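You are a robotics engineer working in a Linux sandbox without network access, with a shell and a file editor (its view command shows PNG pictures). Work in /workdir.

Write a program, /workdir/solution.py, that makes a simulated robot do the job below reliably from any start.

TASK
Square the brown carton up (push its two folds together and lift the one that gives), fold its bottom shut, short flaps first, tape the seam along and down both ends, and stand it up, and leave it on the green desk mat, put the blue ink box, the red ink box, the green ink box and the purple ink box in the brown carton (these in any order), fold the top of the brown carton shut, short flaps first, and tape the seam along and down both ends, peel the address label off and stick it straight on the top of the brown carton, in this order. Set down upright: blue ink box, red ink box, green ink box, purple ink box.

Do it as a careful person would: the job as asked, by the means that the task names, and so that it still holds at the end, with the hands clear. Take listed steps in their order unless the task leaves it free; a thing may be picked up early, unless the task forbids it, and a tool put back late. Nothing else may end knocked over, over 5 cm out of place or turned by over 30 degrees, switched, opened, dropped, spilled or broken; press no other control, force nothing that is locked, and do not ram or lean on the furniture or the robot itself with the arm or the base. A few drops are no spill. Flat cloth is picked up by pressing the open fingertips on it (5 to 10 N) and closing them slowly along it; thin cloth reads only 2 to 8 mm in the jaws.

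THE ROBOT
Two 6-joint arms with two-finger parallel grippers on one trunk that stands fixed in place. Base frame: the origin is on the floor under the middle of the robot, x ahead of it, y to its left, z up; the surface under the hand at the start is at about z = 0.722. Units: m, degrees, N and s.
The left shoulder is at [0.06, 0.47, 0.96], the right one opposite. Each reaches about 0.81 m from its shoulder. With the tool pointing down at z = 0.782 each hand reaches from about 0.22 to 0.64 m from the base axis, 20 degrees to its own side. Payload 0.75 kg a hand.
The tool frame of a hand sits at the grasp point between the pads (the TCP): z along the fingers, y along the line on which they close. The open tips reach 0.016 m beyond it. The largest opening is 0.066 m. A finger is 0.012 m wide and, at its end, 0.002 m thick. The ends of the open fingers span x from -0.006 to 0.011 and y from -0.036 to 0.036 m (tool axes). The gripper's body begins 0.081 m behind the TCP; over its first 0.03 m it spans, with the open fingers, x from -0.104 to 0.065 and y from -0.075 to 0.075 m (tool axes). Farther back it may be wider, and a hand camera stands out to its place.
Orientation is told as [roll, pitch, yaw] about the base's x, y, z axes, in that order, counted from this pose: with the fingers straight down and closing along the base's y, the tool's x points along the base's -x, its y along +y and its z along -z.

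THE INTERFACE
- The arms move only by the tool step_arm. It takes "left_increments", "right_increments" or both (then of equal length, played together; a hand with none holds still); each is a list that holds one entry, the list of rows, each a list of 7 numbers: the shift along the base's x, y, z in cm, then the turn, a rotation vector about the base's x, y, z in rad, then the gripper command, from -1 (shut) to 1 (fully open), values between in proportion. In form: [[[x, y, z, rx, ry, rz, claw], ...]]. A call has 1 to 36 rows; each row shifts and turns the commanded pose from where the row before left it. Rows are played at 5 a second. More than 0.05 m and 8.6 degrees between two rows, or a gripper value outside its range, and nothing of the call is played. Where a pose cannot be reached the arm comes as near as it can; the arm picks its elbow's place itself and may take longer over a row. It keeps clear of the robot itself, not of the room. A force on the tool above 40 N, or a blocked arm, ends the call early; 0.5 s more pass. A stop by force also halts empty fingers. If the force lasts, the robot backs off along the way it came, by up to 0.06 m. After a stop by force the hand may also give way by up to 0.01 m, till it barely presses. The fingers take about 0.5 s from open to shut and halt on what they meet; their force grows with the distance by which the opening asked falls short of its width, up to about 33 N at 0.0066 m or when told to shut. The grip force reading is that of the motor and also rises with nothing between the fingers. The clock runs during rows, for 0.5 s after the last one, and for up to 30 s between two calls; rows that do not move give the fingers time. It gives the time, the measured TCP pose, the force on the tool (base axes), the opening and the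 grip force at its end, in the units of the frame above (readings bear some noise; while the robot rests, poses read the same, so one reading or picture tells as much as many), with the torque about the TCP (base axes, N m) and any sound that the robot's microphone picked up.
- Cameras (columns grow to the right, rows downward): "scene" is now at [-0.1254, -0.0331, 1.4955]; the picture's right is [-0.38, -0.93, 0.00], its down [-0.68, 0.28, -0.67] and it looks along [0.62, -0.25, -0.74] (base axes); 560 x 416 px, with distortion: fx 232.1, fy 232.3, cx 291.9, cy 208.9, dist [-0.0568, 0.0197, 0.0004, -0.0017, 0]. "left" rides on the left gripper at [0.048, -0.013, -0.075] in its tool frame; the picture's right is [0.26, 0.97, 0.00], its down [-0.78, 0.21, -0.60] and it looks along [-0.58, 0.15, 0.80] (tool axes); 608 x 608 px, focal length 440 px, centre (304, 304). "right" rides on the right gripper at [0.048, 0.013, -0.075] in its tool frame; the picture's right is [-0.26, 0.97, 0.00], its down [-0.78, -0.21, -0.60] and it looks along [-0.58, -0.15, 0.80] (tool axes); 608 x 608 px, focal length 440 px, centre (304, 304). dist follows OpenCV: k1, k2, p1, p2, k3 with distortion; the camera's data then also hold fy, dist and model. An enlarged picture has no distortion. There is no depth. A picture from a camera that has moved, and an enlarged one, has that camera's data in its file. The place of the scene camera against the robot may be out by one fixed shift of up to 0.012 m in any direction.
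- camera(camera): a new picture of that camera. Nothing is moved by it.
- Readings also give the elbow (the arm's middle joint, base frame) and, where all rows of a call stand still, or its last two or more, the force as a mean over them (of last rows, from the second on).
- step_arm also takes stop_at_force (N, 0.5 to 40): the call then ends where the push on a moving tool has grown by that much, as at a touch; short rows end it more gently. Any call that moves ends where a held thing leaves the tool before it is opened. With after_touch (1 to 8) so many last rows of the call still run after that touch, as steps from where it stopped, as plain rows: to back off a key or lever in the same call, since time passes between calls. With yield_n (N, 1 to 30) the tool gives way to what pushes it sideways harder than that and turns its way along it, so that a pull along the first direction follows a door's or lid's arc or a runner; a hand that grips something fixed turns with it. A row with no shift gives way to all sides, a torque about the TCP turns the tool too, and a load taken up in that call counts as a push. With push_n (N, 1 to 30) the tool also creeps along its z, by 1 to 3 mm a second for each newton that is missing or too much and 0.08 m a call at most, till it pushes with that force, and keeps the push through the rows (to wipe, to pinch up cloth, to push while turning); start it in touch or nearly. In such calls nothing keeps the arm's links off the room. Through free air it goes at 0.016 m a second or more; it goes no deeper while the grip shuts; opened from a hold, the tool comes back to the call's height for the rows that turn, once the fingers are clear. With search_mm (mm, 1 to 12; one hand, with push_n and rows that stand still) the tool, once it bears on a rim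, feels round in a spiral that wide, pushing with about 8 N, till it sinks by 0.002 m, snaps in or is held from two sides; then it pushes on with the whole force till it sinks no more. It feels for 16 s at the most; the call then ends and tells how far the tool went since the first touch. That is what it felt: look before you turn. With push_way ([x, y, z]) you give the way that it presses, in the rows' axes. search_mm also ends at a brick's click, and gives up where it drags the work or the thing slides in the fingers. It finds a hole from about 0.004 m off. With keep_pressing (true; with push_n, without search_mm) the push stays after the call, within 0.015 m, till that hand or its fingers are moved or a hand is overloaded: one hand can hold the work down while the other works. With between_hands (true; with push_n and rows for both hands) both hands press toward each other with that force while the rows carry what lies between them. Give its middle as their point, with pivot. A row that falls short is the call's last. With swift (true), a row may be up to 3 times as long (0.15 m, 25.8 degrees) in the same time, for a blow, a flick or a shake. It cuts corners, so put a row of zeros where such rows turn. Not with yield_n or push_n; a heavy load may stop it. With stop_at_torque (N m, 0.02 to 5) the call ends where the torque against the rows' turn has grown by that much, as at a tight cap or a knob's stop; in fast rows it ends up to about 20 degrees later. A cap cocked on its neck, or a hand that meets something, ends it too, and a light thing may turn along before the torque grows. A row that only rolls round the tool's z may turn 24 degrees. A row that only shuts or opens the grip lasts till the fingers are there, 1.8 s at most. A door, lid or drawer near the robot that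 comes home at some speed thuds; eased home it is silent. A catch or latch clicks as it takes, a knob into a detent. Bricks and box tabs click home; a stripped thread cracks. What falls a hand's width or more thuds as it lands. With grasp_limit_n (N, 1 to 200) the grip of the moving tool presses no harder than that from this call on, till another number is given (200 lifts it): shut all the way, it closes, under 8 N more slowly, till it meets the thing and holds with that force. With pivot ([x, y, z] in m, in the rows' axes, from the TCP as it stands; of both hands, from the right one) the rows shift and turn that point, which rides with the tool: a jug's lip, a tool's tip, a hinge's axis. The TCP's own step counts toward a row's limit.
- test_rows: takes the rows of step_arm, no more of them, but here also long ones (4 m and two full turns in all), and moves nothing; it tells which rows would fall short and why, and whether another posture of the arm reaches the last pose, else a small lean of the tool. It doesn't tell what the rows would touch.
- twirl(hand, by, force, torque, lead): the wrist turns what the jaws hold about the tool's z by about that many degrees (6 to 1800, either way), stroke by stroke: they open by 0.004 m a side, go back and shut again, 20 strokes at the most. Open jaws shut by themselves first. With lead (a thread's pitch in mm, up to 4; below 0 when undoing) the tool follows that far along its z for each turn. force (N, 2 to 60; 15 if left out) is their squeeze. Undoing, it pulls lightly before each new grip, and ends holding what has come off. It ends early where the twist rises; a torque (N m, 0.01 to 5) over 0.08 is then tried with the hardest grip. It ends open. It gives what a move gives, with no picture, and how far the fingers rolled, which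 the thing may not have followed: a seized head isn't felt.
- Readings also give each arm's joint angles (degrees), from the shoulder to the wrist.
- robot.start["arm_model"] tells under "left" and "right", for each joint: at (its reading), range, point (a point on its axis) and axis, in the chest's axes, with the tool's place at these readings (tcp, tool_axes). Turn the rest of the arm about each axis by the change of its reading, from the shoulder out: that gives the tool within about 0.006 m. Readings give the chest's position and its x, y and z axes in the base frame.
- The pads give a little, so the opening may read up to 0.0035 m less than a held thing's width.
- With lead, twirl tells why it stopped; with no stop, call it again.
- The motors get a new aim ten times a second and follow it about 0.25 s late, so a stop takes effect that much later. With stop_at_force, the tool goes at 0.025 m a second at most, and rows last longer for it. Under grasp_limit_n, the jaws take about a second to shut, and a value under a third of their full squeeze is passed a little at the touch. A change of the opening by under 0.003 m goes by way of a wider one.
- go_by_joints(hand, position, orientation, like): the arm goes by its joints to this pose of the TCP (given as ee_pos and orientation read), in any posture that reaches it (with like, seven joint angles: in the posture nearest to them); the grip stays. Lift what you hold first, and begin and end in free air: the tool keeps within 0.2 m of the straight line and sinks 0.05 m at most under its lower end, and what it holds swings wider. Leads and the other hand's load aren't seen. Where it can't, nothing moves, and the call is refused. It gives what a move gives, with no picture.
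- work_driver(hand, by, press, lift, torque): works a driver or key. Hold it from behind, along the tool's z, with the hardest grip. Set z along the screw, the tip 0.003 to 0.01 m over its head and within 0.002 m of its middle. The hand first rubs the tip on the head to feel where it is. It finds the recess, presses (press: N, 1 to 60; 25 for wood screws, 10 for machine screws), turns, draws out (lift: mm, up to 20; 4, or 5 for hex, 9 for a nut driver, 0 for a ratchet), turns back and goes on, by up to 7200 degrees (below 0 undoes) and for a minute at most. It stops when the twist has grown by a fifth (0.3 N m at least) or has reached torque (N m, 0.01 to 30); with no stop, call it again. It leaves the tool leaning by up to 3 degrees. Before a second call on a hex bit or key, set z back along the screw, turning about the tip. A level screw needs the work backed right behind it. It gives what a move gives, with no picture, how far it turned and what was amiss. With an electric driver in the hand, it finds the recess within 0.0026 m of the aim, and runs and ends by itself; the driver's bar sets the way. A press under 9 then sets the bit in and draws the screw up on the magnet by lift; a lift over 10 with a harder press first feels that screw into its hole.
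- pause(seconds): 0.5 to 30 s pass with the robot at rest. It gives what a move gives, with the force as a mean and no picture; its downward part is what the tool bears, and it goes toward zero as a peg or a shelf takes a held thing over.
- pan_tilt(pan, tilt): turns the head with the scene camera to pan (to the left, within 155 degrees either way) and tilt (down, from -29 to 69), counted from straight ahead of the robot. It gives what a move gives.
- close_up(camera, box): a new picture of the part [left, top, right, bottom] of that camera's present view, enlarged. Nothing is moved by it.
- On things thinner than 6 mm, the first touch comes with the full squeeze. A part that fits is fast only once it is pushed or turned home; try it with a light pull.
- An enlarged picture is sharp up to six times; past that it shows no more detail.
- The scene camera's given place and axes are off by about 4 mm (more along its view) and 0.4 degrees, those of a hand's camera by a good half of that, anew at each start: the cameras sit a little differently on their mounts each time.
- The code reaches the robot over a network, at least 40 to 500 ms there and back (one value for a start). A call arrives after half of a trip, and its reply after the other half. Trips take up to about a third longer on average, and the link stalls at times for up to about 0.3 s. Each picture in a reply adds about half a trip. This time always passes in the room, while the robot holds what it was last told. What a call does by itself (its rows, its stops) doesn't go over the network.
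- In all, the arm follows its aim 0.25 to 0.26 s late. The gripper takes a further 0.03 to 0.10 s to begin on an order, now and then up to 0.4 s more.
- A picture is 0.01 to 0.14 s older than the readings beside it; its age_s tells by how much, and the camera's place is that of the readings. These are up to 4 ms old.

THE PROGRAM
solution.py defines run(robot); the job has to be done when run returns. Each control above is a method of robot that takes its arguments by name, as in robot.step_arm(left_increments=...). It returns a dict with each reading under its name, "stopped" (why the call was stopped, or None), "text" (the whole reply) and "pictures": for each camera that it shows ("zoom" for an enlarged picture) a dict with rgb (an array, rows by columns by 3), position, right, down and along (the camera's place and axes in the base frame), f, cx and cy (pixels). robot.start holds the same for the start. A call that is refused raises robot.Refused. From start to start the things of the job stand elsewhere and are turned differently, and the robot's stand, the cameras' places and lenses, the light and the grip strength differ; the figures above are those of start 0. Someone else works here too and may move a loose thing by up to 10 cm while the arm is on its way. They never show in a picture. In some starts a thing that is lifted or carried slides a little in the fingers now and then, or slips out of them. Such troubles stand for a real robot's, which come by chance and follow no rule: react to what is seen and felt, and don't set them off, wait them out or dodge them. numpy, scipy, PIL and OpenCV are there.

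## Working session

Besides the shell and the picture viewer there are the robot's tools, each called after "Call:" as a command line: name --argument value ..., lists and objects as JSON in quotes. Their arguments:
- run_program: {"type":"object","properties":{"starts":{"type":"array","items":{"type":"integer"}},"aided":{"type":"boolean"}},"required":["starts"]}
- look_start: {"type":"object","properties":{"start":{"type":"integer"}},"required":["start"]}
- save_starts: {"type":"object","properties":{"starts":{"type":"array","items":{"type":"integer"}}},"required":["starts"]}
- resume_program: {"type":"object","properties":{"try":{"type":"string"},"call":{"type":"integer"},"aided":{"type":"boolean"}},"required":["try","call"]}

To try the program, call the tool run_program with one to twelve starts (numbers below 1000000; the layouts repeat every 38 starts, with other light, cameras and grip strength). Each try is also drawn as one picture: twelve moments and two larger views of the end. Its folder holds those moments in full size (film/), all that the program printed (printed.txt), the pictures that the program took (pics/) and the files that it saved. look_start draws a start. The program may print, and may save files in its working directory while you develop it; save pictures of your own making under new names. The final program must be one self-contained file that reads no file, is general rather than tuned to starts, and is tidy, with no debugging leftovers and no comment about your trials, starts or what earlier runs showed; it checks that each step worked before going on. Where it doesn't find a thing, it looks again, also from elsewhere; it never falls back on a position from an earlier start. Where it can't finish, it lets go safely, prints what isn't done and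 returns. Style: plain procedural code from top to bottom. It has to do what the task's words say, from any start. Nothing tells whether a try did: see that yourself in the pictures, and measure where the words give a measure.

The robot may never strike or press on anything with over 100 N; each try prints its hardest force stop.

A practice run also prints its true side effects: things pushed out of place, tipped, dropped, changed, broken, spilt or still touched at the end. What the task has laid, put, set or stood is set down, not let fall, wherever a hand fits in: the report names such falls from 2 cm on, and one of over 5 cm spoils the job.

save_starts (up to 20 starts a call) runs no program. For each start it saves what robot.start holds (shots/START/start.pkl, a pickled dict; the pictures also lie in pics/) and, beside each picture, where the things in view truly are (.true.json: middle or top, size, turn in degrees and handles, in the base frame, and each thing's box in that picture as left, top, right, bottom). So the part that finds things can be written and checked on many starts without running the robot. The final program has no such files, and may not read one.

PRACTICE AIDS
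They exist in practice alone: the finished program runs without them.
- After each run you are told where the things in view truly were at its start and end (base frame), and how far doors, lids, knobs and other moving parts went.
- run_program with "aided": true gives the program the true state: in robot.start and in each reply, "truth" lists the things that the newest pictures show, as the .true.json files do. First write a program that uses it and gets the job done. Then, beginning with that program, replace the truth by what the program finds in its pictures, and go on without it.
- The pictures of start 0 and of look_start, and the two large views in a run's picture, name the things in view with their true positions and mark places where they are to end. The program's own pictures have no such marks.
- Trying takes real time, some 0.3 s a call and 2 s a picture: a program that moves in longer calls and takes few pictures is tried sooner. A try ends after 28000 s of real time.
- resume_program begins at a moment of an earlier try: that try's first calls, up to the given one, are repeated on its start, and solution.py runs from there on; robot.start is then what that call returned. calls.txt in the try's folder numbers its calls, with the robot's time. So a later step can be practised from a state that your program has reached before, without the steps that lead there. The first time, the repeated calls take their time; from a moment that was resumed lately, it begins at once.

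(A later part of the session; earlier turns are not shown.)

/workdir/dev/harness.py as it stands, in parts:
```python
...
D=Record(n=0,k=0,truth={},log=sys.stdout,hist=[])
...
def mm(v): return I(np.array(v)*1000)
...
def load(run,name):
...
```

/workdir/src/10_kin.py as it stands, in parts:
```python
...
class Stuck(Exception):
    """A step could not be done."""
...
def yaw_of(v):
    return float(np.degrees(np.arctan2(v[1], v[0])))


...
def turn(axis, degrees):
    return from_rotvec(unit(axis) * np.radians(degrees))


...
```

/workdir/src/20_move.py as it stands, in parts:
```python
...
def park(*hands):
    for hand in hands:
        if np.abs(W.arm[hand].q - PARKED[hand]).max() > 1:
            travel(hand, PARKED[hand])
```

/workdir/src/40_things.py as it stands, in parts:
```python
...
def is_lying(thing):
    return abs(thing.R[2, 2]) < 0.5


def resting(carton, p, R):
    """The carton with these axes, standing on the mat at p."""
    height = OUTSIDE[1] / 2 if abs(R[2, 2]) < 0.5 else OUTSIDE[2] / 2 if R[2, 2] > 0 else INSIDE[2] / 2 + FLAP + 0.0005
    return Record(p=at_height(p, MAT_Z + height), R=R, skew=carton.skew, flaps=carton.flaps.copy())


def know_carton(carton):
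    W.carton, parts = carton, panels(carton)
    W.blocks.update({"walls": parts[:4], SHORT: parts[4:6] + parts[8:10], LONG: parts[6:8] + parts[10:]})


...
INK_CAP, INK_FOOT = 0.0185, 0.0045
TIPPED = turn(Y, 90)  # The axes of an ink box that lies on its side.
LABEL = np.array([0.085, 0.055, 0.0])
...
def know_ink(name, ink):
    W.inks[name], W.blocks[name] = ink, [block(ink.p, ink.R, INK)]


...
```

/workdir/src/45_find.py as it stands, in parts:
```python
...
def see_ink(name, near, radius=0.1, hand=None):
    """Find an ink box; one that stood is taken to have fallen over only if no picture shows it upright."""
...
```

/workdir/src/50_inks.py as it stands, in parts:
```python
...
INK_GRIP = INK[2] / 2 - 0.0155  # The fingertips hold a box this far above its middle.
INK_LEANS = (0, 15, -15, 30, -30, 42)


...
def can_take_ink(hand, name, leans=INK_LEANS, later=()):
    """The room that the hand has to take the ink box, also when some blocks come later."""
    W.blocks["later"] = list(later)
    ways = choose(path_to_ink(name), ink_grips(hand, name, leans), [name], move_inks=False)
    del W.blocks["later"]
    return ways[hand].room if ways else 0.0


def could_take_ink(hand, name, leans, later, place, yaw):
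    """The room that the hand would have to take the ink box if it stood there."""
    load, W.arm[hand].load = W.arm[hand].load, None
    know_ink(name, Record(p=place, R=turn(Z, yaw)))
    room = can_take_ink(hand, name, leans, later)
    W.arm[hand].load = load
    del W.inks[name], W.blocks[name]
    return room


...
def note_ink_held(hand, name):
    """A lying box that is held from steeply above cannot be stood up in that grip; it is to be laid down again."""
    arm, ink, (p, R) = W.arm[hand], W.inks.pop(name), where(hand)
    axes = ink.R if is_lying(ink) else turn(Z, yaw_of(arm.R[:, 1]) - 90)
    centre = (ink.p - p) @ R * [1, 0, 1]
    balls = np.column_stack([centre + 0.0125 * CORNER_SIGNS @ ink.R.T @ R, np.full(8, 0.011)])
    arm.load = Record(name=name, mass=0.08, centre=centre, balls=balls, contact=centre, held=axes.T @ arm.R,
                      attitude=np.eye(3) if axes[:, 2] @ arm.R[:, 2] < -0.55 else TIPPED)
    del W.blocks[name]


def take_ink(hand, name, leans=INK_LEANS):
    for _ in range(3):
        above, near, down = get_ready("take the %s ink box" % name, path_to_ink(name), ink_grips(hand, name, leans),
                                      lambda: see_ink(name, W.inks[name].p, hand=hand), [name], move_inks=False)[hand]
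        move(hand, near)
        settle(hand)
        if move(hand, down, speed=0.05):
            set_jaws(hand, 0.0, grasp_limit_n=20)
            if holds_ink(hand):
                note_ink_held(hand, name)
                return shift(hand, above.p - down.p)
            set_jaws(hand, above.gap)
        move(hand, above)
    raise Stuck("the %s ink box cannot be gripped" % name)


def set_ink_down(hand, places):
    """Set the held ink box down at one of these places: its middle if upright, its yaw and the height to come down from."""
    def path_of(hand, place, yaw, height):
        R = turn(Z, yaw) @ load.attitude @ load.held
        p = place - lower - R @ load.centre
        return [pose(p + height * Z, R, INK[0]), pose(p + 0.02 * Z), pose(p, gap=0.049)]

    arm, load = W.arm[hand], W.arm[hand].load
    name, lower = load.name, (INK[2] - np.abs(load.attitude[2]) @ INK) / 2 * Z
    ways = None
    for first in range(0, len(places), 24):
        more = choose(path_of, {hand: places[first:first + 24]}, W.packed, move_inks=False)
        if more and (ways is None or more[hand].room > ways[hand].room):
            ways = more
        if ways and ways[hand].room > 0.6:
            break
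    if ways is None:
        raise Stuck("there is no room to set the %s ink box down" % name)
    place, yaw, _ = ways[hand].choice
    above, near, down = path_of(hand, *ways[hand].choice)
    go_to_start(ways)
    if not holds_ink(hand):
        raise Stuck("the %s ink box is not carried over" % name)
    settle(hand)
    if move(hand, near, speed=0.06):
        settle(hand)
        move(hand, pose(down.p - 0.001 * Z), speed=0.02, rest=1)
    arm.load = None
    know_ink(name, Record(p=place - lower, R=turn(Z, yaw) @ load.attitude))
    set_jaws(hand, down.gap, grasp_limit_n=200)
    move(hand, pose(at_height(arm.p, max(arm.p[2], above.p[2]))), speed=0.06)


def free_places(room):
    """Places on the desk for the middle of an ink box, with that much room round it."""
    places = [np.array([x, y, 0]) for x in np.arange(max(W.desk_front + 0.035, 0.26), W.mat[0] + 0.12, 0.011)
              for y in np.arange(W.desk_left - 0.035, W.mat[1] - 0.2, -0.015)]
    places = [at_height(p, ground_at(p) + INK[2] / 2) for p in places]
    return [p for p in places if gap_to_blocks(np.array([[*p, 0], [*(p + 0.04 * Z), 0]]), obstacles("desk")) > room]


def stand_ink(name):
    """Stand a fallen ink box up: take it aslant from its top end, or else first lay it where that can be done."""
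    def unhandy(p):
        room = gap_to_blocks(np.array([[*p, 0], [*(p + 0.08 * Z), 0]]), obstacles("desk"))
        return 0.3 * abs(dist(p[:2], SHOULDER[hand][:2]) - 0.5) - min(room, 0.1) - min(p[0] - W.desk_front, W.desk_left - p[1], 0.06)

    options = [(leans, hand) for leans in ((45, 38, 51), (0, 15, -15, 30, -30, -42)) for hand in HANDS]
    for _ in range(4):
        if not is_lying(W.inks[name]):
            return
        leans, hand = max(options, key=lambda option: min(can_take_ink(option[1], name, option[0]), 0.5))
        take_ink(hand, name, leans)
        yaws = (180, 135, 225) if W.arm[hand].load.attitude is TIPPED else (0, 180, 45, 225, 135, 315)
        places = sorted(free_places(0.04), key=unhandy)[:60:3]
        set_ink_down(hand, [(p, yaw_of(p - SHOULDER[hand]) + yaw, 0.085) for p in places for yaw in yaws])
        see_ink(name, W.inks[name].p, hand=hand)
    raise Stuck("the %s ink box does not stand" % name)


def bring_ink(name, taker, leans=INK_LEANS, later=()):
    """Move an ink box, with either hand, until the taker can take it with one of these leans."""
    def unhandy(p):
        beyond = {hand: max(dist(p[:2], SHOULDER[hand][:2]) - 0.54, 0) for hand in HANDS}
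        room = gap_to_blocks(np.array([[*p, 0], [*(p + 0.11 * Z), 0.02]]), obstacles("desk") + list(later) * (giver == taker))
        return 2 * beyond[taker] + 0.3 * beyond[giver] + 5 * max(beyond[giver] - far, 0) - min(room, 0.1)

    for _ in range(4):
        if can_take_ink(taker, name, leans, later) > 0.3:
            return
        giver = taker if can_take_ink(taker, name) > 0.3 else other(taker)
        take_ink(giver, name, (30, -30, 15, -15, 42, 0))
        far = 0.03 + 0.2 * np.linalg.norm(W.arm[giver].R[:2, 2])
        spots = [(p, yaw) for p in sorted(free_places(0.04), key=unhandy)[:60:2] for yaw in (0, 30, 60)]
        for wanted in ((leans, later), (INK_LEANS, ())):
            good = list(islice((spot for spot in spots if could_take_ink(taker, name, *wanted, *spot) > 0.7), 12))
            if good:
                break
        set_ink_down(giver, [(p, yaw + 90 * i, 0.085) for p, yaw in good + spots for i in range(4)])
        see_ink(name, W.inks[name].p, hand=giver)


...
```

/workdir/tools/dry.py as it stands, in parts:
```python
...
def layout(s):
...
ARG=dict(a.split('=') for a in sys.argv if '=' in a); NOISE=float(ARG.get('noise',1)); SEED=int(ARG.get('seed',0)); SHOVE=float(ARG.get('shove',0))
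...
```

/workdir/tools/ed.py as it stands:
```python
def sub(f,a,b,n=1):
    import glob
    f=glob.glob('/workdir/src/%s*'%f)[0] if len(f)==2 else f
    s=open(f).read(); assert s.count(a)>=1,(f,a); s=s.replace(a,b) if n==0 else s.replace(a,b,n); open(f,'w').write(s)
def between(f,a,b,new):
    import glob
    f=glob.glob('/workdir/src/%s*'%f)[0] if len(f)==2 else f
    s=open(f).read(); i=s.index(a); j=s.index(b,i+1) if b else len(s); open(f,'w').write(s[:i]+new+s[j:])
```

```bash
cd /workdir && for d in runs/073*; do tail -n 5 $d/log.txt | cut -c1-300; done; cat tools/dry.py; cat src/10_kin.py | sed -n 95,239p
```

```text
73 choose path_to_ink l(3,42,0.066) r1.00 0s
75 green ink box 514 162 751 err 2 3 0 y1 tilt0
82 choose set_ink_down None 0s
82 choose set_ink_down None 0s
FAIL Stuck('there is no room to set the green ink box down') ['one:19', 'lay:6', 'set_ink_down:91']
73 choose path_to_ink l(3,42,0.066) r1.00 0s
75 purple ink box 395 111 751 err -1 2 0 y2 tilt0
79 choose set_ink_down None 0s
79 choose set_ink_down None 0s
FAIL Stuck('there is no room to set the purple ink box down') ['one:19', 'lay:6', 'set_ink_down:91']
73 choose path_to_ink l(0,42,0.066) r0.96 0s
75 purple ink box 428 288 751 err 4 3 0 y0 tilt0
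79 choose set_ink_down None 0s
79 choose set_ink_down None 0s
FAIL Stuck('there is no room to set the purple ink box down') ['one:19', 'lay:6', 'set_ink_down:91']
73 choose path_to_ink l(2,42,0.066) r1.00 0s
75 blue ink box 292 149 751 err -2 1 0 y1 tilt0
80 choose set_ink_down None 0s
80 choose set_ink_down None 0s
FAIL Stuck('there is no room to set the blue ink box down') ['one:19', 'lay:6', 'set_ink_down:91']
"dry run of the whole plan on ideal arms without vision: dry.py layouts.. [-v]"
import sys,os,glob,pickle,json,io,time,traceback
sys.path.insert(0,'/workdir/dev'); os.makedirs('/tmp/dry',exist_ok=True); os.chdir('/tmp/dry')
import harness as H, numpy as np
from harness import *
V='-v' in sys.argv
class Fake:
    class Refused(Exception): pass
    t=0
    def __getattr__(s,name):
        def f(**kw):
            r=dict(W.reading); r['stopped']=None; r.pop('heard',None); D.n+=1
            s.t+=.3+kw.get('seconds',.5)+max([len(v[0])/5 for k,v in kw.items() if 'increments' in k]+[0])
            for h in HANDS:
                q=W.arm[h].q
                if name=='go_by_joints' and kw['hand']==h: q=np.delete(kw['like'],2)*JOINT_SIGN[h]
                r[h+'_joint angles']=np.insert(q*JOINT_SIGN[h],2,0); r[h+'_finger_gap']=W.arm[h].gap
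            r['clock']=round(s.t+time.process_time()-s.c0)
            return r
        return f
GUN={0:(-8,-328,6),1:(67,-322,27),2:(11,-295,9),4:(2,-303,12),6:(21,-310,14),8:(65,-326,8),11:(46,-313,4),12:(44,-322,12),14:(44,-318,23),19:(46,-309,20),21:(61,-315,16),25:(32,-310,16),26:(57,-334,8),29:(55,-329,18),34:(48,-299,19)}
def layout(s):
    T={}
    for f in glob.glob(f'/workdir/shots/{s}/pics/*.true.json'):
        t=json.load(open(f)); T.update({x['name']:x for x in (t if isinstance(t,list) else t['things'])})
    load('057_start8','survey'); W.gun=None; W.robot=Fake(); W.robot.c0=time.process_time(); D.n=0
    m=np.array(T['green desk mat']['top']); d=m-W.mat; W.mat,W.mat_yaw=m,0; W.blocks['sheet'][0].centre+=d
    W.desk_front,W.desk_left=m[0]-.19,m[1]+.406
    if 'brown carton' not in T:
        i=T['brown carton inside']; T['brown carton']=dict(centre=np.array(i['top'])+.05*heading(i['yaw']+90),yaw=i['yaw'])
    th=lambda k,o=0:Record(p=np.array(T[k]['centre']),R=turn(Z,T[k]['yaw']+o))
    def search(what,*a):
        if 'flat' in what: c=th('brown carton'); return resting(Record(skew=2.,flaps=np.zeros((2,4))),c.p,c.R@turn(X,-90))
        if 'gun' in what and W.gun: return W.gun
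        if 'gun' in what: return th('red tape gun') if 'red tape gun' in T else (lambda g:Record(p=m+[g[0]/1000,g[1]/1000,.027],R=turn(Z,g[2])))(GUN.get(s,rng.uniform([-10,-334,3],[70,-295,27])))
        if 'label' in what: return th('address label',90) if 'address label' in T else Record(p=m+[.11,.3,.073],R=np.eye(3))
        n=what.split()[1]
        if n in W.inks: return W.inks[n]
        if n+' ink box' in T: return th(n+' ink box')
        return Record(p=max(free_places(.04),key=lambda p:min(dist(p,t['centre']) for k,t in T.items() if 'ink' in k)*(p[1]>m[1]+.25)),R=np.eye(3))
    H.search=search; H.find_desk_edges=lambda v:(W.desk_front,W.desk_left); W.blocks['unknown']=[]
    for n in INKS: del W.blocks[n]
    H.survey()
rng=np.random.default_rng(0); last=[None]; NP=[0]
def see_carton(flaps=(),others=(),**k):
    who=sys._getframe(1).f_code.co_name; c=W.carton
    if who=='push_flat_carton':
        if last[0] is None: last[0]=sys._getframe(1).f_locals['way'].choice; return
        point,way,length=last[0][:3]; last[0]=None; NP[0]+=1
        centre=c.p+.07*c.R[:,0]; point=at_height(point-centre,0); spin=0
        for _ in range(round(length/.015)):
            lever=turn(Z,spin)@point; t=.015*np.cross(lever,way)[2]/(.13**2+lever@lever); centre,spin=centre+.015*way-t*np.cross(Z,lever),spin+np.degrees(t)
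        R=turn(Z,spin+NOISE*rng.normal()*length*40)@c.R; c=resting(c,centre-.07*R[:,0]+NOISE*rng.normal(size=3)*length*.07,R); L('pushed',mm(c.p),round(yaw_of(R[:,0])))
    if others and c.skew==2:
        r=dist(right_fold(2)[:2],SHOULDER['right'][:2]); NP.append(round(r*1000))
        if r>.46: raise Stuck('soft r%.3f %s %d'%(r,mm(c.p),yaw_of(c.R[:,0])))
        c.skew=88.
    if who in('carry','release_flaps','drag_carton','square_up'):
        c=placed(c,NOISE*rng.normal(size=3)*[.004,.004,1.5])
        if flaps: c.flaps[upper_end(c),list(flaps)]+=NOISE*(rng.normal(size=len(flaps))*2+4*np.sign(flap_angles(flaps)))
    know_carton(c)
ARG=dict(a.split('=') for a in sys.argv if '=' in a); NOISE=float(ARG.get('noise',1)); SEED=int(ARG.get('seed',0)); SHOVE=float(ARG.get('shove',0))
H.see_carton=see_carton; H.holds_ink=H.holds_gun=H.shows_tape=lambda *a:True; H.look=H.hand_look=lambda *a:None; H.label_over_carton=lambda p,s,share:None if share==.4 else 0.; H.sight_roller=lambda:None
H._wrap('choose',H._chosen); D.tries=1
for s in ([int(a) for a in sys.argv[1:] if a.isdigit()] or range(38)) if __name__=='__main__' else ():
    D.log=sys.stdout if V else io.StringIO(); rng=np.random.default_rng(s+100*SEED); layout(s); out=[]; NP[:]=[0]
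    for _ in range(99*(SHOVE>0)):
        c=placed(W.carton,rng.uniform(-1,1,3)*[SHOVE,SHOVE,100*SHOVE])
        if gap_to_blocks(footprint(c),obstacles('desk',*CARTON))>.005 and c.p[0]>W.desk_front+.1: know_carton(c); break
    for name,f in H.part(None,ARG.get('upto','end')):
        try: t0=W.reading['clock'] if out else 0; f(); wait(.5); out.append(f"{name}{W.reading['clock']-t0}"); L('==',name)
        except Stuck as e:
            out=[f"FAIL {name} {e}",*[f'{t.name}:{t.lineno}' for t in traceback.extract_tb(e.__traceback__)[1:] if t.name not in('g','<lambda>')]]
            if not V: out+=['\n']+[l[:260] for l in D.log.getvalue().split('\n')[-3:] if 'why' in l]
            break
    print(s,W.reading['clock'],*((mm(W.spot[:2]),'ov',round(1000*overhang(W.spot,TAPING_YAW))) if 'spot' in ARG else ()),*(NP if 'upto' in ARG else ()),*(out if V or 'FAIL' in out[0] or len(sys.argv)==2 else ()),flush=True)
# Errors of an arm: six joint zeros, its foot's shift and tilt, two link lengths, camera mount.
ARM_ERROR_SPREAD = np.array([0.7, 0.7, 0.7, 2, 2, 2, 0.004, 0.004, 0.003, 0.006, 0.006, 0.001, 0.001,
                             0.003, 0.003, 0.003, 0.004, 0.004, 0.004])
NO_ERROR = np.zeros(len(ARM_ERROR_SPREAD))


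def chain(hand, q, error=NO_ERROR):
    """Fingertip place, tool axes, joint axes and joint places at these joint angles."""
    q = q + error[:6]
    shoulder = SHOULDER[hand] + error[6:9]
    R1 = from_rotvec([error[9], error[10], 0]) @ turn(Z, q[0])
    R3 = R1 @ turn(Y, q[1] + q[2] - 90)
    R4 = R3 @ turn(X, q[3])
    R = R4 @ turn(Y, q[4]) @ turn(X, q[5]) @ FLANGE_TO_TOOL
    rise = UPPER_ARM_RISE - q[1]
    elbow = shoulder + (UPPER_ARM + error[11]) * (R1 @ [cos(rise), 0, sin(rise)])
    wrist = elbow + (FOREARM + error[12]) * R3[:, 0]
    axes = np.array([R1[:, 2], R1[:, 1], R1[:, 1], R3[:, 0], R4[:, 1], R[:, 2]])
    places = np.array([shoulder, shoulder, elbow, wrist, wrist, wrist])
    return wrist + (HAND_LENGTH + TIP) * R[:, 2], R, axes, places


def postures(hand, p, R):
    """Both sets of joint angles that put the fingertips at p; none if that is out of reach."""
    error = W.arm[hand].error
    foot = from_rotvec([error[9], error[10], 0])
    wrist = foot.T @ (p - (HAND_LENGTH + TIP) * R[:, 2] - SHOULDER[hand] - error[6:9])
    a, b, c = UPPER_ARM + error[11], FOREARM + error[12], np.linalg.norm(wrist)
    if not 0.1 < c < a + b:
        return []
    line = np.degrees(np.arcsin(wrist[2] / c))
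    upper = line + np.degrees(np.arccos((a * a + c * c - b * b) / (2 * a * c)))
    fore = line - np.degrees(np.arccos((b * b + c * c - a * a) / (2 * b * c)))
    q1, q2 = yaw_of(wrist), UPPER_ARM_RISE - upper
    M = (foot @ turn(Z, q1) @ turn(Y, -fore)).T @ R @ FLANGE_TO_TOOL.T
    q4, q5, q6 = np.degrees([np.arctan2(M[1, 0], -M[2, 0]), np.arccos(np.clip(M[0, 0], -1, 1)),
                             np.arctan2(M[0, 1], M[0, 2])])
    return [wrap(np.array([q1, q2, 90 - q2 - fore, *wrist_angles]) - error[:6])
            for wrist_angles in ((q4, q5, q6), (q4 + 180, -q5, q6 + 180))]


def posture_near(hand, p, R, near):
    options = [near + wrap(q - near) for q in postures(hand, p, R)]
    return min(options, key=lambda q: np.abs(q - near).sum(), default=None)


def joint_room(q):
    """Degrees left to the nearest end of a joint."""
    return -99.0 if q is None else float(min((q - JOINT_LOW).min(), (JOINT_HIGH - q).min()))


def joint_lag(hand, q, way):
    """Degrees by which the joints rest off their command after moving that way (+1 or -1)."""
    p, R, axes, places = chain(hand, q)
    masses = [(0.8, p - 0.126 * R[:, 2] - 0.01 * R[:, 0], 6),
              (0.85, 0.35 * places[2] + 0.65 * places[3], 3),
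              (0.8, 0.3 * places[1] + 0.7 * places[2], 2)]
    load = W.arm[hand].load
    if load:
        masses.append((load.mass, p + R @ load.centre, 6))
        p = p + R @ load.contact
    torque = np.zeros(6)
    for mass, centre, joints in masses:
        lever = centre - places[:joints]
        torque[:joints] += 9.8 * mass * (lever[:, 0] * axes[:joints, 1] - lever[:, 1] * axes[:joints, 0])
    sag = np.array([0, 0.147, 0.12, 0.9, 0.45, 1.5]) * torque
    friction = np.array([0.08, 0.05, 0.05, 0.17, 0.22, 0.2])
    friction = friction + np.array([0, 0.095, 0.09, 0.2, 0.2, 0.5]) * np.abs(torque)
    pushed = JOINT_GIVE * (np.cross(p - places, W.arm[hand].push) * axes).sum(1)
    return sag - way * friction - pushed


# ---------------------------------------------------------------- clearance

def grid(xs, ys, zs, radius):
    return [(x, y, z, radius) for x in xs for y in ys for z in zs]


# Balls (x, y, z, radius) that cover the gripper's body, in tool axes from the fingertips.
BODY_BALLS = np.array(
    grid((-0.013, 0.013), np.linspace(-0.063, 0.063, 8), (-0.108, -0.122), 0.014)
    + grid((0.035, 0.053), (-0.011, 0.011), (-0.099,), 0.013)
    + grid((-0.098,), (-0.012, 0.012), (-0.125, -0.14), 0.018)
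    + grid((-0.078, -0.05), (0,), (-0.138,), 0.024)
    + grid((-0.02,), (0,), (-0.125,), 0.026)
    + grid((0,), (0,), (-0.15, -0.18, -0.21), 0.034))


def finger_balls(gap):
    balls = []
    for back in np.linspace(0.003, 0.087, 15):
        half = min(0.003 + 0.32 * back, 0.026)
        thick = min(0.4 * back, 0.023)
        middle = 0.0025 * (1 - back / 0.1)
        sides = [side * (gap / 2 + out) for side in (-1, 1) for out in (0.003, thick)]
        balls += grid((middle - half, middle + half), sides, (-back,), 0.003)
    return np.array(balls)


def arm_balls(hand, q, gap=None, load=True):
    """Balls that cover the forearm and the hand; the fingers only if their gap is given."""
    p, R, _, places = chain(hand, q, W.arm[hand].error)
    parts = [BODY_BALLS] if gap is None else [BODY_BALLS, finger_balls(gap)]
    if load and W.arm[hand].load:
        parts.append(W.arm[hand].load.balls)
    balls = np.vstack(parts)
    balls[:, :3] = p + balls[:, :3] @ R.T
    forearm = np.column_stack([np.linspace(places[2], places[3], 9), np.full(9, 0.042)])
    return np.vstack([balls, forearm])


def block(centre, axes, size):
    return Record(centre=np.array(centre, float), axes=axes, half=np.array(size) / 2)


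def gap_to_blocks(balls, blocks):
    least = 1.0
    for b in blocks:
        beyond = np.abs((balls[:, :3] - b.centre) @ b.axes) - b.half
        outside = np.linalg.norm(np.maximum(beyond, 0), axis=1) + np.minimum(beyond.max(1), 0)
        least = min(least, (outside - balls[:, 3]).min())
    return float(least)


def gap_between(a, b):
    square = (a[:, None, 0] - b[:, 0]) ** 2 + (a[:, None, 1] - b[:, 1]) ** 2 + (a[:, None, 2] - b[:, 2]) ** 2
    return float((np.sqrt(square) - a[:, 3:] - b[:, 3]).min())


def obstacles(*except_for):
    return [b for name, blocks in W.blocks.items() if name not in except_for for b in blocks]


def other(hand):
    return HANDS[hand == "left"]


def clearance(hand, q, gap=None, ignore=(), load=True):
    """Distance from the arm in that posture to the things about and to the other arm."""
    balls = arm_balls(hand, q, gap, load)
    least = gap_to_blocks(balls, obstacles(*ignore))
    if "arm" not in ignore:
        mate = W.arm[other(hand)]
        least = min(least, gap_between(balls, arm_balls(other(hand), mate.q, mate.gap)) - 0.01)
    return least
```

```bash
cd /workdir && grep -n '"desk"' src/*.py | head; cat > tools/drytip.py <<'EOF'
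"dry: lay an ink box at random places/yaws and stand it up"
import sys; sys.path.insert(0,'/workdir/tools')
import dry; from dry import *
H.see_ink=lambda *a,**k:None
for s in [int(a) for a in sys.argv[1:] if a.isdigit()]:
    D.log=sys.stdout if V else io.StringIO(); H.see_ink=see_ink; layout(s); H.see_ink=lambda *a,**k:None
    rng=np.random.default_rng(s); out=[]
    if 'up' in ARG:
        c=resting(Record(skew=90.,flaps=np.array([[90.]*4,[-34,-49,-22,-49]])),W.spot,turn(Z,TAPING_YAW)); know_carton(c)
    for k in range(int(ARG.get('n',8))):
        name=list(INKS)[k%4]; home=W.inks.pop(name); del W.blocks[name]
        ps=free_places(.045); p=ps[rng.integers(len(ps))]-.01*Z; yaw=rng.uniform(0,360)
        know_ink(name,Record(p=p,R=turn(Z,yaw)@TIPPED)); t0=W.reading['clock']
        try: H.stand_ink(name); out.append(f"ok{W.reading['clock']-t0}")
        except Stuck as e:
            out.append(f"[{mm(p[:2])} y{yaw:.0f} {str(e)[:28]}]")
            for h in HANDS: W.arm[h].load=None
        know_ink(name,home); park(*HANDS)
    print(s,*out,flush=True)
EOF
python3 tools/drytip.py 0 1 2 n=6
```

```text
src/30_see.py:266:    W.blocks = {"desk": [block([0.5, 0, TABLE_Z - 0.5], np.eye(3), [2, 3, 1])],
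src/50_inks.py:112:    return [p for p in places if gap_to_blocks(np.array([[*p, 0], [*(p + 0.04 * Z), 0]]), obstacles("desk")) > room]
src/50_inks.py:118:        room = gap_to_blocks(np.array([[*p, 0], [*(p + 0.08 * Z), 0]]), obstacles("desk"))
src/50_inks.py:138:        room = gap_to_blocks(np.array([[*p, 0], [*(p + 0.11 * Z), 0.02]]), obstacles("desk") + list(later) * (giver == taker))
src/60_carton.py:14:    fixed, pushes = obstacles("desk", *CARTON), []
src/60_carton.py:41:    options = [choose(path_of, {hand: choices}, ["desk", *CARTON], move_inks=False) for hand in HANDS]
src/60_carton.py:87:    paths = get_ready("square the carton", path_to_folds, SQUEEZES, see_carton, ["desk"], CARTON)
src/60_carton.py:129:    ways = choose(path_to_folds, SQUEEZES, ["desk"], CARTON)
src/70_tape.py:28:                                      lambda: see_gun(W.gun.p), ["desk"], ["gun"], False)["right"]
src/70_tape.py:59:    ways = choose(path_of, {"right": choices}, ["desk"], move_inks=False)
0 [474 -29 y97 there is no room to set the ] [397 -44 y15 there is no room to set the ] ok26 ok31 ok29 ok32
1 [342 281 y342 there is no room to set the ] ok30 [507 116 y112 there is no room to set the ] ok28 [298 86 y147 there is no room to set the ] [518 101 y198 there is no room to set the ]
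2 [392 96 y107 there is no room to set the ] ok25 ok32 ok30 [414 81 y20 there is no room to set the ] ok33
```

```bash
cd /workdir && PYTHONPATH=tools python3 - <<'EOF'
from ed import *
sub('50','places[first:first + 24]}, W.packed, move_inks=False)','places[first:first + 24]}, ["desk", *W.packed], move_inks=False)')
EOF
python3 tools/drytip.py 0 1 2 3 4 5 n=8 & python3 tools/drytip.py 6 7 8 9 10 n=8 up=1; wait; cat src/20_move.py | sed -n 150,343p
```

```text
0 ok-88.1 ok56 ok26 ok32 ok29 ok32 [408 76 y294 the green ink box does not s] [518 1 y1 there is no room to set the ]
6 [364 81 y124 the blue ink box does not st] ok30 [452 111 y355 the green ink box does not s] ok46 [353 -309 y119 the blue ink box does not st] ok32 [397 -339 y19 the green ink box does not s] ok34
1 [342 281 y342 the blue ink box does not st] ok30 [507 116 y112 the green ink box does not s] ok28 [298 86 y147 the blue ink box does not st] ok50 ok29 [331 281 y194 the purple ink box does not ]
7 [529 -374 y323 the blue ink box does not st] ok30 [507 -299 y108 the green ink box does not s] [298 -374 y314 the purple ink box does not ] [529 -59 y296 there is no room to take the] ok35 [276 -314 y109 the green ink box does not s] [375 -299 y100 the purple ink box does not ]
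2 [392 96 y107 the blue ink box does not st] ok25 ok31 ok30 [414 81 y20 the blue ink box does not st] ok33 ok28 [403 141 y54 the purple ink box does not ]
8 ok-124.1 [304 -239 y115 there is no room to take the] ok32 ok53 [359 -254 y134 there is no room to take the] [326 61 y39 there is no room to take the] [370 31 y87 there is no room to set the ] [348 -254 y93 there is no room to take the]
3 [507 -14 y85 the blue ink box does not st] [276 136 y288 the red ink box does not sta] [518 1 y34 the green ink box does not s] ok54 [474 166 y58 the blue ink box does not st] ok59 [353 31 y141 the green ink box does not s] ok53
9 [353 -239 y103 there is no room to take the] [518 -239 y217 there is no room to take the] [441 -359 y258 the green ink box does not s] ok30 [529 -269 y331 the blue ink box does not st] [518 1 y10 there is no room to take the] [496 -284 y175 the green ink box does not s] [375 -284 y23 the purple ink box does not ]
4 ok-122.1 ok55 ok52 ok25 ok25 ok55 ok32 ok30
10 ok-87.1 ok57 [458 81 y185 there is no room to take the] ok72 [381 -234 y303 there is no room to take the] ok62 [458 36 y297 there is no room to take the] ok33
5 ok-122.1 ok28 [441 66 y19 the green ink box does not s] [298 66 y138 the purple ink box does not ] [320 66 y16 the blue ink box does not st] [331 6 y18 the red ink box does not sta] [276 -24 y235 the green ink box does not s] ok54
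def relax(*hands):
    for hand in hands:
        W.arm[hand].push = np.zeros(3)


def to_lower_tip(R, gap):
    """From the middle between the fingertips to the lower one."""
    return -gap / 2 * R[:, 1] * np.sign(R[2, 1])


def feel_ground(*hands):
    """Set the fingertips down on what is just below them; gives how much too high each hand is read."""
    ground, paths = {}, {}
    for hand in hands:
        arm = W.arm[hand]
        tip, corner = to_lower_tip(arm.R, arm.gap), min(-0.006 * arm.R[2, 0], 0.009 * arm.R[2, 0])
        arm.push, ground[hand] = -4 * Z, ground_at(arm.p + tip, 0.003) - tip[2]
        paths[hand] = [pose(at_height(arm.p, ground[hand] - corner))]
    move_both(paths, speed=0.03, rest=2)
    felt = {hand: where(hand)[0][2] for hand in hands}
    relax(*hands)
    move_both({hand: [pose(at_height(W.arm[hand].p, felt[hand] + 0.001))] for hand in hands})
    return {hand: felt[hand] - ground[hand] for hand in hands}


def give_of(hand):
    """The matrix that turns a force on the fingertips into how far the soft joints let them go."""
    p, _, axes, places = chain(hand, W.arm[hand].q)
    levers = np.cross(axes, p - places)
    return levers.T @ np.diag(np.radians(JOINT_GIVE)) @ levers


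def lean_in(hand, limit, share=0.8):
    """In touch with something, raise the push by what it takes to bring the fingertips to their aim."""
    arm = W.arm[hand]
    arm.push = arm.push + share * np.linalg.solve(give_of(hand), arm.p - where(hand)[0])
    arm.push *= min(1, limit / (np.linalg.norm(arm.push) + 1e-9))


def push_along(hand, way, limit):
    """Turn the push that way, and raise it by what it takes to bring the fingertips as far as their aim."""
    arm = W.arm[hand]
    missing = way @ (arm.p - where(hand)[0]) / (way @ give_of(hand) @ way)
    arm.push = np.clip(np.linalg.norm(arm.push) + 0.8 * missing, 0, limit) * way


def bear_on(hand, aim, push):
    """Press on what is at the aim with that force; gives how far beyond the aim it is met."""
    arm, way, depth = W.arm[hand], unit(push), 0.0
    arm.push, contact = push, arm.load.contact if arm.load else np.zeros(3)
    while depth < 0.028 - 0.02 * abs(way[2]):
        if not move(hand, pose(aim.p + depth * way, aim.R), speed=0.03, rest=2):
            break
        p, R = where(hand)
        error = (p + R @ contact - arm.p - arm.R @ contact) @ way
        if error < 0.003:
            return depth * way
        depth += error
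    raise Stuck("the %s hand does not meet what it should press on" % hand)


def ease_off(hand):
    """Stop pressing, and draw the hand back and up."""
    arm = W.arm[hand]
    back = -0.02 * unit(arm.push) if arm.push.any() else np.zeros(3)
    relax(hand)
    shift(hand, back, speed=0.05)
    shift(hand, 0.1 * Z if arm.load else 0.015 * Z - 0.05 * arm.R[:, 2])


def legs_of(corners):
    """Straight legs in joint space; where the wrist passes through its stretch, only that one joint moves."""
    for a, b in zip(corners, corners[1:]):
        if a[4] * b[4] < 0:
            straight, bend = a + (b - a) * a[4] / (a[4] - b[4]), np.eye(6)[4] * 11 * np.sign(a[4])
            yield from ((a, straight + bend), (straight + bend, straight - bend), (straight - bend, b))
        else:
            yield a, b


def joint_steps(hand, legs, gap, speed):
    """Joint steps along these legs, eased in and out."""
    steps = []
    for a, b in legs:
        poses = [chain(hand, q)[:2] for q in np.linspace(a, b, 7)]
        pace = max(max(dist(p[0], q[0]) / speed, angle_between(p[1], q[1]) / (200 * speed))
                   for p, q in zip(poses, poses[1:]))
        count = int(max(30 * pace, np.abs(b - a).max() / 9)) + 1
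        shares = np.cumsum([0.5] + [1.0] * count + [0.5])
        steps += [(a + (b - a) * t, gap) for t in shares / shares[-1]]
    return steps


def lifted(hand, q, height):
    """A posture with the same wrist angles and the wrist higher, and drawn in if need be."""
    rise = np.degrees(height / 0.45)
    return np.clip(q + [0, -1.3 * rise, 0.5 * rise, 0, 0.8 * rise * cos(q[3]), 0], JOINT_LOW + 2, JOINT_HIGH - 2)


def plan_route(hand, goal, gap):
    """Corners of the shortest of a few routes in joint space that keeps clear of everything, and a load over the desk."""
    def off_desk(q):
        if not (W.arm[hand].load and W.arm[hand].load.name in INKS):
            return 0.0
        x, y, _ = chain(hand, q)[0]
        return min((0.025 + max(W.desk_front - x, y - W.desk_left)) / 4, 0.012)

    def lack_of(route, worst=1.0):
        lack = 0.0
        for q, _ in joint_steps(hand, legs_of(route), gap, 0.12):
            wanted = min([0.035] + [room - 0.002 + 0.001 * np.abs(q - end).max() for end, room in ends])
            lack = max(lack, wanted - clearance(hand, q, gap), off_desk(q))
            if lack >= worst:
                break
        return lack

    def best_of(routes):
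        best, best_lack = None, 1.0
        for route in routes:
            lack = lack_of(route, best_lack)
            if lack < best_lack - 0.001:
                best, best_lack = route, lack
            if lack < 0.002:
                break
        return best, best_lack

    def above(q, height):
        swerves = [[swing, 0, bend, 0, 0, 0] for bend in (0, -12, 12) for swing in (0, 8, -8, 16, -16)]
        return best_of([q, np.clip(lifted(hand, q, height) + by, JOINT_LOW + 2, JOINT_HIGH - 2)] for by in swerves)[0][1]

    def routes():
        yield [start, goal]
        for height in (0.06, 0.13, 0.22):
            a, b = above(start, height), above(goal, height)
            yield from ([start, b, goal], [start, a, goal], [start, a, b, goal])
        yield [start, a, np.r_[PARKED[hand][:3], a[3:]], np.r_[PARKED[hand][:3], b[3:]], b, goal]

    start = W.arm[hand].q
    ends = [(q, clearance(hand, q, gap)) for q in (start, goal)]
    route, lack = best_of(routes())
    if lack > 0.03:
        raise Stuck("the %s arm finds no free way" % hand)
    return route


def follow(hand, route, gap):
    """Play a route; rows cannot take the wrist through its stretch, so there the robot goes by its joints."""
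    for stretches, legs in groupby(legs_of(route), lambda leg: leg[0][4] * leg[1][4] < 0):
        steps = joint_steps(hand, legs, gap, 0.18)
        if not (stretches and go_by_joints(hand, steps[-1][0])):
            play({hand: steps})
        if W.reading["stopped"] or np.abs(read_joints(hand) - steps[-1][0]).max() > 12:
            return False
    return True


def travel(hand, goal, gap=None):
    """Go to these joint angles through free air."""
    arm = W.arm[hand]
    gap = arm.gap if gap is None else gap
    for _ in range(3):
        arm.trim = np.zeros(6)
        if follow(hand, plan_route(hand, goal, gap), gap):
            if np.abs(read_joints(hand) - goal).max() > 2 or dist(where(hand)[0], arm.p) > 0.004:
                go_by_joints(hand, goal)
            return
        q = np.clip(read_joints(hand), JOINT_LOW + 3, JOINT_HIGH - 3)
        q[4] = q[4] if abs(q[4]) > 11 else 11 * np.sign(goal[4])
        if not (W.reading["stopped"] or go_by_joints(hand, q)):
            adopt_measured(hand)
    raise Stuck("the %s arm is blocked" % hand)


def go_by_joints(hand, q):
    """Let the robot take the arm to these joint angles, which also makes its command known; False if it refuses."""
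    arm, way = W.arm[hand], np.clip((q - read_joints(hand)) / 2, -1, 1)
    p, R = tcp_pose(hand, q - joint_lag(hand, q, way))
    angles = Rotation.from_matrix(R @ np.diag([-1.0, 1, -1])).as_euler("xyz", degrees=True)
    try:
        note(W.robot.go_by_joints(hand=hand, position=p.tolist(), orientation=angles.tolist(),
                                  like=np.insert(q * JOINT_SIGN[hand], 2, 0).tolist()))
    except W.robot.Refused:
        return False
    arm.command, arm.q, arm.way, arm.trim = (p, R), q, way, np.zeros(6)
    arm.p, arm.R = chain(hand, q, arm.error)[:2]
    if W.reading["stopped"]:
        adopt_measured(hand)
    return True


def park(*hands):
    for hand in hands:
        if np.abs(W.arm[hand].q - PARKED[hand]).max() > 1:
            travel(hand, PARKED[hand])
```

```bash
cd /workdir && python3 tools/drytip.py 1 n=1 -v | cut -c1-200 | tail -22; sed -n 1,150p src/20_move.py; grep -n "def leaning" -A6 src/10_kin.py
```

```text
0 choose path_to_ink l(2,15,0.055) r0.90 0s
5 choose set_ink_down l(364 131 751,86.9,0.085) r1.00 0s
10 choose path_to_ink l(0,0,0.066) r1.00 0s
15 choose set_ink_down l(364 131 751,132,0.085) r1.00 0s
20 choose path_to_ink l(0,0,0.066) r1.00 0s
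25 choose set_ink_down l(364 131 751,132,0.085) r1.00 0s
30 choose path_to_ink l(0,0,0.066) r1.00 0s
35 choose set_ink_down l(364 131 751,132,0.085) r1.00 0s
1 [342 281 y342 the blue ink box does not st]
# ---------------------------------------------------------------- moving

OPEN = 0.066
PARKED = {"left": np.array([10.0, -20, 95, 0, 95, 0]), "right": np.array([-35.0, -20, 95, 0, 95, 0])}


def note(reply):
    W.reading = reply
    W.heard += (reply.get("heard") or "").replace(",", " ").split()
    return reply


def read_joints(hand):
    return np.delete(W.reading[hand + "_joint angles"], 2) * JOINT_SIGN[hand]


def read_pose(hand):
    R = Rotation.from_euler("xyz", W.reading[hand + "_orientation"], degrees=True).as_matrix()
    return np.array(W.reading[hand + "_ee_pos"]), R @ np.diag([-1.0, 1, -1])


def where(hand):
    """The true place of the fingertips and the true tool axes."""
    return chain(hand, read_joints(hand), W.arm[hand].error)[:2]


def force(hand):
    return np.array(W.reading[hand + "_ft_force"])


def jaw_gap(hand):
    return W.reading[hand + "_finger_gap"]


def tcp_pose(hand, q):
    p, R = chain(hand, q)[:2]
    return p - TIP * R[:, 2], R


def adopt_measured(hand):
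    arm = W.arm[hand]
    arm.command, arm.q, arm.trim = read_pose(hand), read_joints(hand), np.zeros(6)
    arm.p, arm.R = where(hand)


def row_to(hand, q, gap):
    """The row that brings the joints to q, with their lag allowed for."""
    arm = W.arm[hand]
    arm.way = np.clip(arm.way + (q - arm.q) / 0.25, -1, 1)
    p, R = tcp_pose(hand, q - joint_lag(hand, q, arm.way) + arm.trim)
    shift, spin = p - arm.command[0], to_rotvec(R @ arm.command[1].T)
    shift *= min(1, 0.0495 / (np.linalg.norm(shift) + 1e-9))
    spin *= min(1, 0.148 / (np.linalg.norm(spin) + 1e-9))
    arm.command = arm.command[0] + shift, from_rotvec(spin) @ arm.command[1]
    arm.q, arm.gap = q, gap
    arm.p, arm.R = chain(hand, q, arm.error)[:2]
    return [float(v) for v in (*(100 * shift), *spin, np.clip(2 * gap / OPEN - 1, -1, 1))]


def play(steps, rest=0, **options):
    """Play lists of (joint angles, gap) for one or both hands; False if the robot stopped."""
    count = max(map(len, steps.values())) + rest
    for first in range(0, count, 36):
        span = range(first, min(first + 36, count))
        rows = {hand + "_increments": [[row_to(hand, *path[min(i, len(path) - 1)]) for i in span]]
                for hand, path in steps.items()}
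        if note(W.robot.step_arm(**rows, **options))["stopped"]:
            for hand in steps:
                adopt_measured(hand)
            if "left the tool" in W.reading["text"]:
                raise Stuck("something has slipped out of the fingers")
            return False
    return True


def pose(p=None, R=None, gap=None):
    """A way point for the fingertips; what is left out stays as it is."""
    return Record(p=p, R=R, gap=gap)


def straight_steps(paths, speed, spin_speed, start=None):
    """Joint steps along straight lines through the way points; None if they cannot be reached."""
    now = start or {hand: W.arm[hand] for hand in paths}
    now = {hand: Record(p=a.p, R=a.R, gap=a.gap, q=a.q) for hand, a in now.items()}
    steps = {hand: [] for hand in paths}
    for i in range(max(map(len, paths.values()))):
        ends, seconds = {}, 0.0
        for hand, path in paths.items():
            a, b = now[hand], path[min(i, len(path) - 1)]
            b = pose(*(old if new is None else new for old, new in zip((a.p, a.R, a.gap), (b.p, b.R, b.gap))))
            seconds = max(seconds, dist(a.p, b.p) / speed, angle_between(a.R, b.R) / spin_speed)
            ends[hand] = b
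        count = max(1, int(np.ceil(5 * seconds - 0.01)))
        for hand, b in ends.items():
            a = now[hand]
            b.q, spin = a.q, to_rotvec(b.R @ a.R.T)
            for t in np.arange(1, count + 1) / count:
                b.q = posture_near(hand, a.p + t * (b.p - a.p), from_rotvec(t * spin) @ a.R, b.q)
                if joint_room(b.q) < 0:
                    return None
                steps[hand].append((b.q, a.gap + t * (b.gap - a.gap)))
        now = ends
    return steps


def move_both(paths, speed=0.1, spin_speed=30.0, rest=0, **options):
    steps = straight_steps(paths, speed, spin_speed)
    if steps is None:
        raise Stuck("a place is out of reach")
    return play(steps, rest, **options)


def move(hand, *path, **options):
    return move_both({hand: path}, **options)


def away(hand, by):
    """A way point that far from where the hand is, drawn toward its shoulder if it is out of reach."""
    arm = W.arm[hand]
    inward = unit(at_height(SHOULDER[hand] - arm.p + 0.2 * arm.R[:, 2], 0))
    ends = [pose(arm.p + share * by + drawn * inward) for share in (1, 0.6, 0.3) for drawn in (0, 0.02, 0.04, -0.02)]
    return next((end for end in ends if straight_steps({hand: [end]}, 0.1, 30.0)), pose())


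def shift(hand, by, **options):
    return move(hand, away(hand, by), **options)


def set_jaws(hand, gap, rest=3, **options):
    return play({hand: [(W.arm[hand].q, gap)]}, rest, **options)


def settle(*hands, within=0.0015):
    """In free air, trim the command until the fingertips are where they should be."""
    for _ in range(4):
        off = [h for h in hands
               if dist(where(h)[0], W.arm[h].p) > within or angle_between(where(h)[1], W.arm[h].R) > 1.0]
        if not off:
            return
        for hand in off:
            arm, change = W.arm[hand], 0.8 * (W.arm[hand].q - read_joints(hand))
            arm.trim, arm.way = arm.trim + change, np.clip(arm.way + change / 0.25, -1, 1)
        play({hand: [(W.arm[hand].q, W.arm[hand].gap)] for hand in off}, rest=1)


def wait(seconds):
    note(W.robot.pause(seconds=seconds))


def relax(*hands):
80:def leaning(yaw, lean, roll=0.0):
81-    """Tool axes: fingers down, then swung by lean toward yaw; at roll 0 the camera is below."""
82-    return turn(Z, yaw) @ turn(Y, -lean) @ np.diag([-1.0, 1, -1]) @ turn(Z, roll)
83-
84-
85-# ---------------------------------------------------------------- arm model
86-
```

```bash
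cd /workdir && PYTHONPATH=tools python3 - <<'EOF'
from ed import *
sub('50','''def could_take_ink(hand, name, leans, later, place, yaw):
    """The room that the hand would have to take the ink box if it stood there."""
    load, W.arm[hand].load = W.arm[hand].load, None
    know_ink(name, Record(p=place, R=turn(Z, yaw)))
''','''def ink_at(place, yaw, attitude=UPRIGHT):
    """An ink box where an upright one would have its middle at that place."""
    return Record(p=place - (INK[2] - np.abs(attitude[2]) @ INK) / 2 * Z, R=turn(Z, yaw) @ attitude)


def could_take_ink(hand, name, leans, later, ink):
    """The room that the hand would have to take the ink box if it were placed like that."""
    load, W.arm[hand].load = W.arm[hand].load, None
    know_ink(name, ink)
''')
sub('50','could_take_ink(taker, name, *wanted, *spot)','could_take_ink(taker, name, *wanted, ink_at(*spot))')
sub('50','attitude=np.eye(3) if','attitude=UPRIGHT if')
sub('40','TIPPED = turn(Y, 90)  # The axes of an ink box that lies on its side.','UPRIGHT, TIPPED = np.eye(3), turn(Y, 90)  # The axes of an ink box that stands, and of one that lies on its side.')
sub('50','''        R = turn(Z, yaw) @ load.attitude @ load.held
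        p = place - lower - R @ load.centre
''','''        ink = ink_at(place, yaw, load.attitude)
        R = ink.R @ load.held
        p = ink.p - R @ load.centre
''')
sub('50','''    name, lower = load.name, (INK[2] - np.abs(load.attitude[2]) @ INK) / 2 * Z
    ways = None
''','''    name, ways = load.name, None
''')
sub('50','Record(p=place - lower, R=turn(Z, yaw) @ load.attitude)','ink_at(place, yaw, load.attitude)')
between('50','    options = [(leans, hand) for leans in','        see_ink(name, W.inks[name].p, hand=hand)\n    raise Stuck("the %s ink box does not stand"','''    def can_be_stood_up(spot):
        return any(could_take_ink(taker, name, ASLANT, (), ink_at(*spot, TIPPED)) > 0.7 for taker in HANDS)

    options = list(product((ASLANT, (0, 15, -15, 30, -30, -42)), HANDS))
    for _ in range(4):
        if not is_lying(W.inks[name]):
            return
        leans, hand = max(options, key=lambda option: min(can_take_ink(option[1], name, option[0]), 0.5))
        take_ink(hand, name, leans)
        spots = [(p, yaw_of(p - SHOULDER[hand]) + yaw) for p in sorted(free_places(0.04), key=unhandy)[:200:5]
                 for yaw in (180, 0, 135, 225, 45, 315, 90, 270)]
        if W.arm[hand].load.attitude is TIPPED:
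            spots = list(islice(filter(can_be_stood_up, spots), 24)) + spots
        set_ink_down(hand, [(*spot, 0.085) for spot in spots])
''')
sub('50','INK_LEANS = (0, 15, -15, 30, -30, 42)','INK_LEANS = (0, 15, -15, 30, -30, 42)\nASLANT = (45,)  # Taken with this lean, a lying box can be stood up.')
EOF
sed -i 's/ps=free_places(.045);/ps=[p for p in free_places(.045) if p[1]>W.mat[1]-.03];/' tools/drytip.py
grep -n "def stand_ink" -A28 src/50_inks.py; python3 tools/drytip.py 0 1 2 3 4 5 n=8 & python3 tools/drytip.py 6 7 8 9 10 11 n=8 up=1; wait
```

```text
121:def stand_ink(name):
122-    """Stand a fallen ink box up: take it aslant from its top end, or else first lay it where that can be done."""
123-    def unhandy(p):
124-        room = gap_to_blocks(np.array([[*p, 0], [*(p + 0.08 * Z), 0]]), obstacles("desk"))
125-        return 0.3 * abs(dist(p[:2], SHOULDER[hand][:2]) - 0.5) - min(room, 0.1) - min(p[0] - W.desk_front, W.desk_left - p[1], 0.06)
126-
127-    def can_be_stood_up(spot):
128-        return any(could_take_ink(taker, name, ASLANT, (), ink_at(*spot, TIPPED)) > 0.7 for taker in HANDS)
129-
130-    options = list(product((ASLANT, (0, 15, -15, 30, -30, -42)), HANDS))
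131-    for _ in range(4):
132-        if not is_lying(W.inks[name]):
133-            return
134-        leans, hand = max(options, key=lambda option: min(can_take_ink(option[1], name, option[0]), 0.5))
135-        take_ink(hand, name, leans)
136-        spots = [(p, yaw_of(p - SHOULDER[hand]) + yaw) for p in sorted(free_places(0.04), key=unhandy)[:200:5]
137-                 for yaw in (180, 0, 135, 225, 45, 315, 90, 270)]
138-        if W.arm[hand].load.attitude is TIPPED:
139-            spots = list(islice(filter(can_be_stood_up, spots), 24)) + spots
140-        set_ink_down(hand, [(*spot, 0.085) for spot in spots])
141-        see_ink(name, W.inks[name].p, hand=hand)
142-    raise Stuck("the %s ink box does not stand" % name)
143-
144-
145-def bring_ink(name, taker, leans=INK_LEANS, later=()):
146-    """Move an ink box, with either hand, until the taker can take it with one of these leans."""
147-    def unhandy(p):
148-        beyond = {hand: max(dist(p[:2], SHOULDER[hand][:2]) - 0.54, 0) for hand in HANDS}
149-        room = gap_to_blocks(np.array([[*p, 0], [*(p + 0.11 * Z), 0.02]]), obstacles("desk") + list(later) * (giver == taker))
0 ok-105.1 ok70 ok31 ok31 ok28 ok31 ok31 ok75
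6 ok-96.1 [386 66 y133 there is no room to take the] [463 36 y355 there is no room to take the] ok55 ok33 [408 66 y245 there is no room to take the] ok60 ok63
7 [540 1 y323 there is no room to take the] ok-92.1 [518 -14 y108 there is no room to take the] [276 -179 y314 there is no room to take the] [529 -44 y296 there is no room to take the] ok61 [265 -59 y109 there is no room to take the] ok29
1 ok-99.1 ok66 ok61 ok30 ok61 ok63 ok49 ok72
2 ok-106.1 ok25 ok59 ok57 ok52 ok33 ok30 ok70
8 [304 31 y355 the blue ink box does not st] ok55 [403 16 y313 there is no room to take the] ok56 ok69 ok56 [381 31 y87 there is no room to set the ] ok54
9 [287 -209 y103 there is no room to take the] [529 -14 y217 there is no room to take the] [485 1 y258 there is no room to take the] [507 -14 y330 there is no room to take the] [540 1 y331 there is no room to take the] [529 1 y10 there is no room to take the] [518 1 y175 there is no room to take the] ok-96.1
10 [535 -24 y75 there is no room to take the] [590 66 y298 there is no room to take the] [480 21 y185 there is no room to take the] [337 21 y49 there is no room to take the] ok-85.1 ok29 ok67 [590 51 y122 there is no room to take the]
3 ok-87.1 ok60 ok75 ok54 ok56 ok61 ok61 ok54
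11 [387 -244 y180 there is no room to take the] ok-121.1 [618 -79 y53 there is no room to take the] [365 -244 y334 there is no room to take the] [607 -49 y47 there is no room to take the] ok106 [640 -229 y133 there is no room to take the] [596 -214 y184 there is no room to take the]
4 ok-126.1 ok62 ok60 ok31 ok54 ok31 ok32 ok55
5 ok-95.1 ok28 ok50 ok50 ok54 ok55 ok53 ok66
```

```bash
cd /workdir && sed -n 118,143p src/50_inks.py && cp dev/tip.py solution.py && cat tools/build.py && python3 tools/dry.py 25 9
```

```text
    return [p for p in places if gap_to_blocks(np.array([[*p, 0], [*(p + 0.04 * Z), 0]]), obstacles("desk")) > room]


def stand_ink(name):
    """Stand a fallen ink box up: take it aslant from its top end, or else first lay it where that can be done."""
    def unhandy(p):
        room = gap_to_blocks(np.array([[*p, 0], [*(p + 0.08 * Z), 0]]), obstacles("desk"))
        return 0.3 * abs(dist(p[:2], SHOULDER[hand][:2]) - 0.5) - min(room, 0.1) - min(p[0] - W.desk_front, W.desk_left - p[1], 0.06)

    def can_be_stood_up(spot):
        return any(could_take_ink(taker, name, ASLANT, (), ink_at(*spot, TIPPED)) > 0.7 for taker in HANDS)

    options = list(product((ASLANT, (0, 15, -15, 30, -30, -42)), HANDS))
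    for _ in range(4):
        if not is_lying(W.inks[name]):
            return
        leans, hand = max(options, key=lambda option: min(can_take_ink(option[1], name, option[0]), 0.5))
        take_ink(hand, name, leans)
        spots = [(p, yaw_of(p - SHOULDER[hand]) + yaw) for p in sorted(free_places(0.04), key=unhandy)[:200:5]
                 for yaw in (180, 0, 135, 225, 45, 315, 90, 270)]
        if W.arm[hand].load.attitude is TIPPED:
            spots = list(islice(filter(can_be_stood_up, spots), 24)) + spots
        set_ink_down(hand, [(*spot, 0.085) for spot in spots])
        see_ink(name, W.inks[name].p, hand=hand)
    raise Stuck("the %s ink box does not stand" % name)

import glob,re,ast,sys
def source():
    text='\n\n'.join(open(f).read() for f in sorted(glob.glob('/workdir/src/*.py')))
    text=''.join(l for l in text.splitlines(True) if not re.match(r'\s*(if .*: )?debug\(',l))
    assert 'debug' not in text; ast.parse(text); return text
if __name__=='__main__': open(sys.argv[1] if sys.argv[1:] else '/workdir/solution.py','w').write(source())
25 1795
9 1597
```

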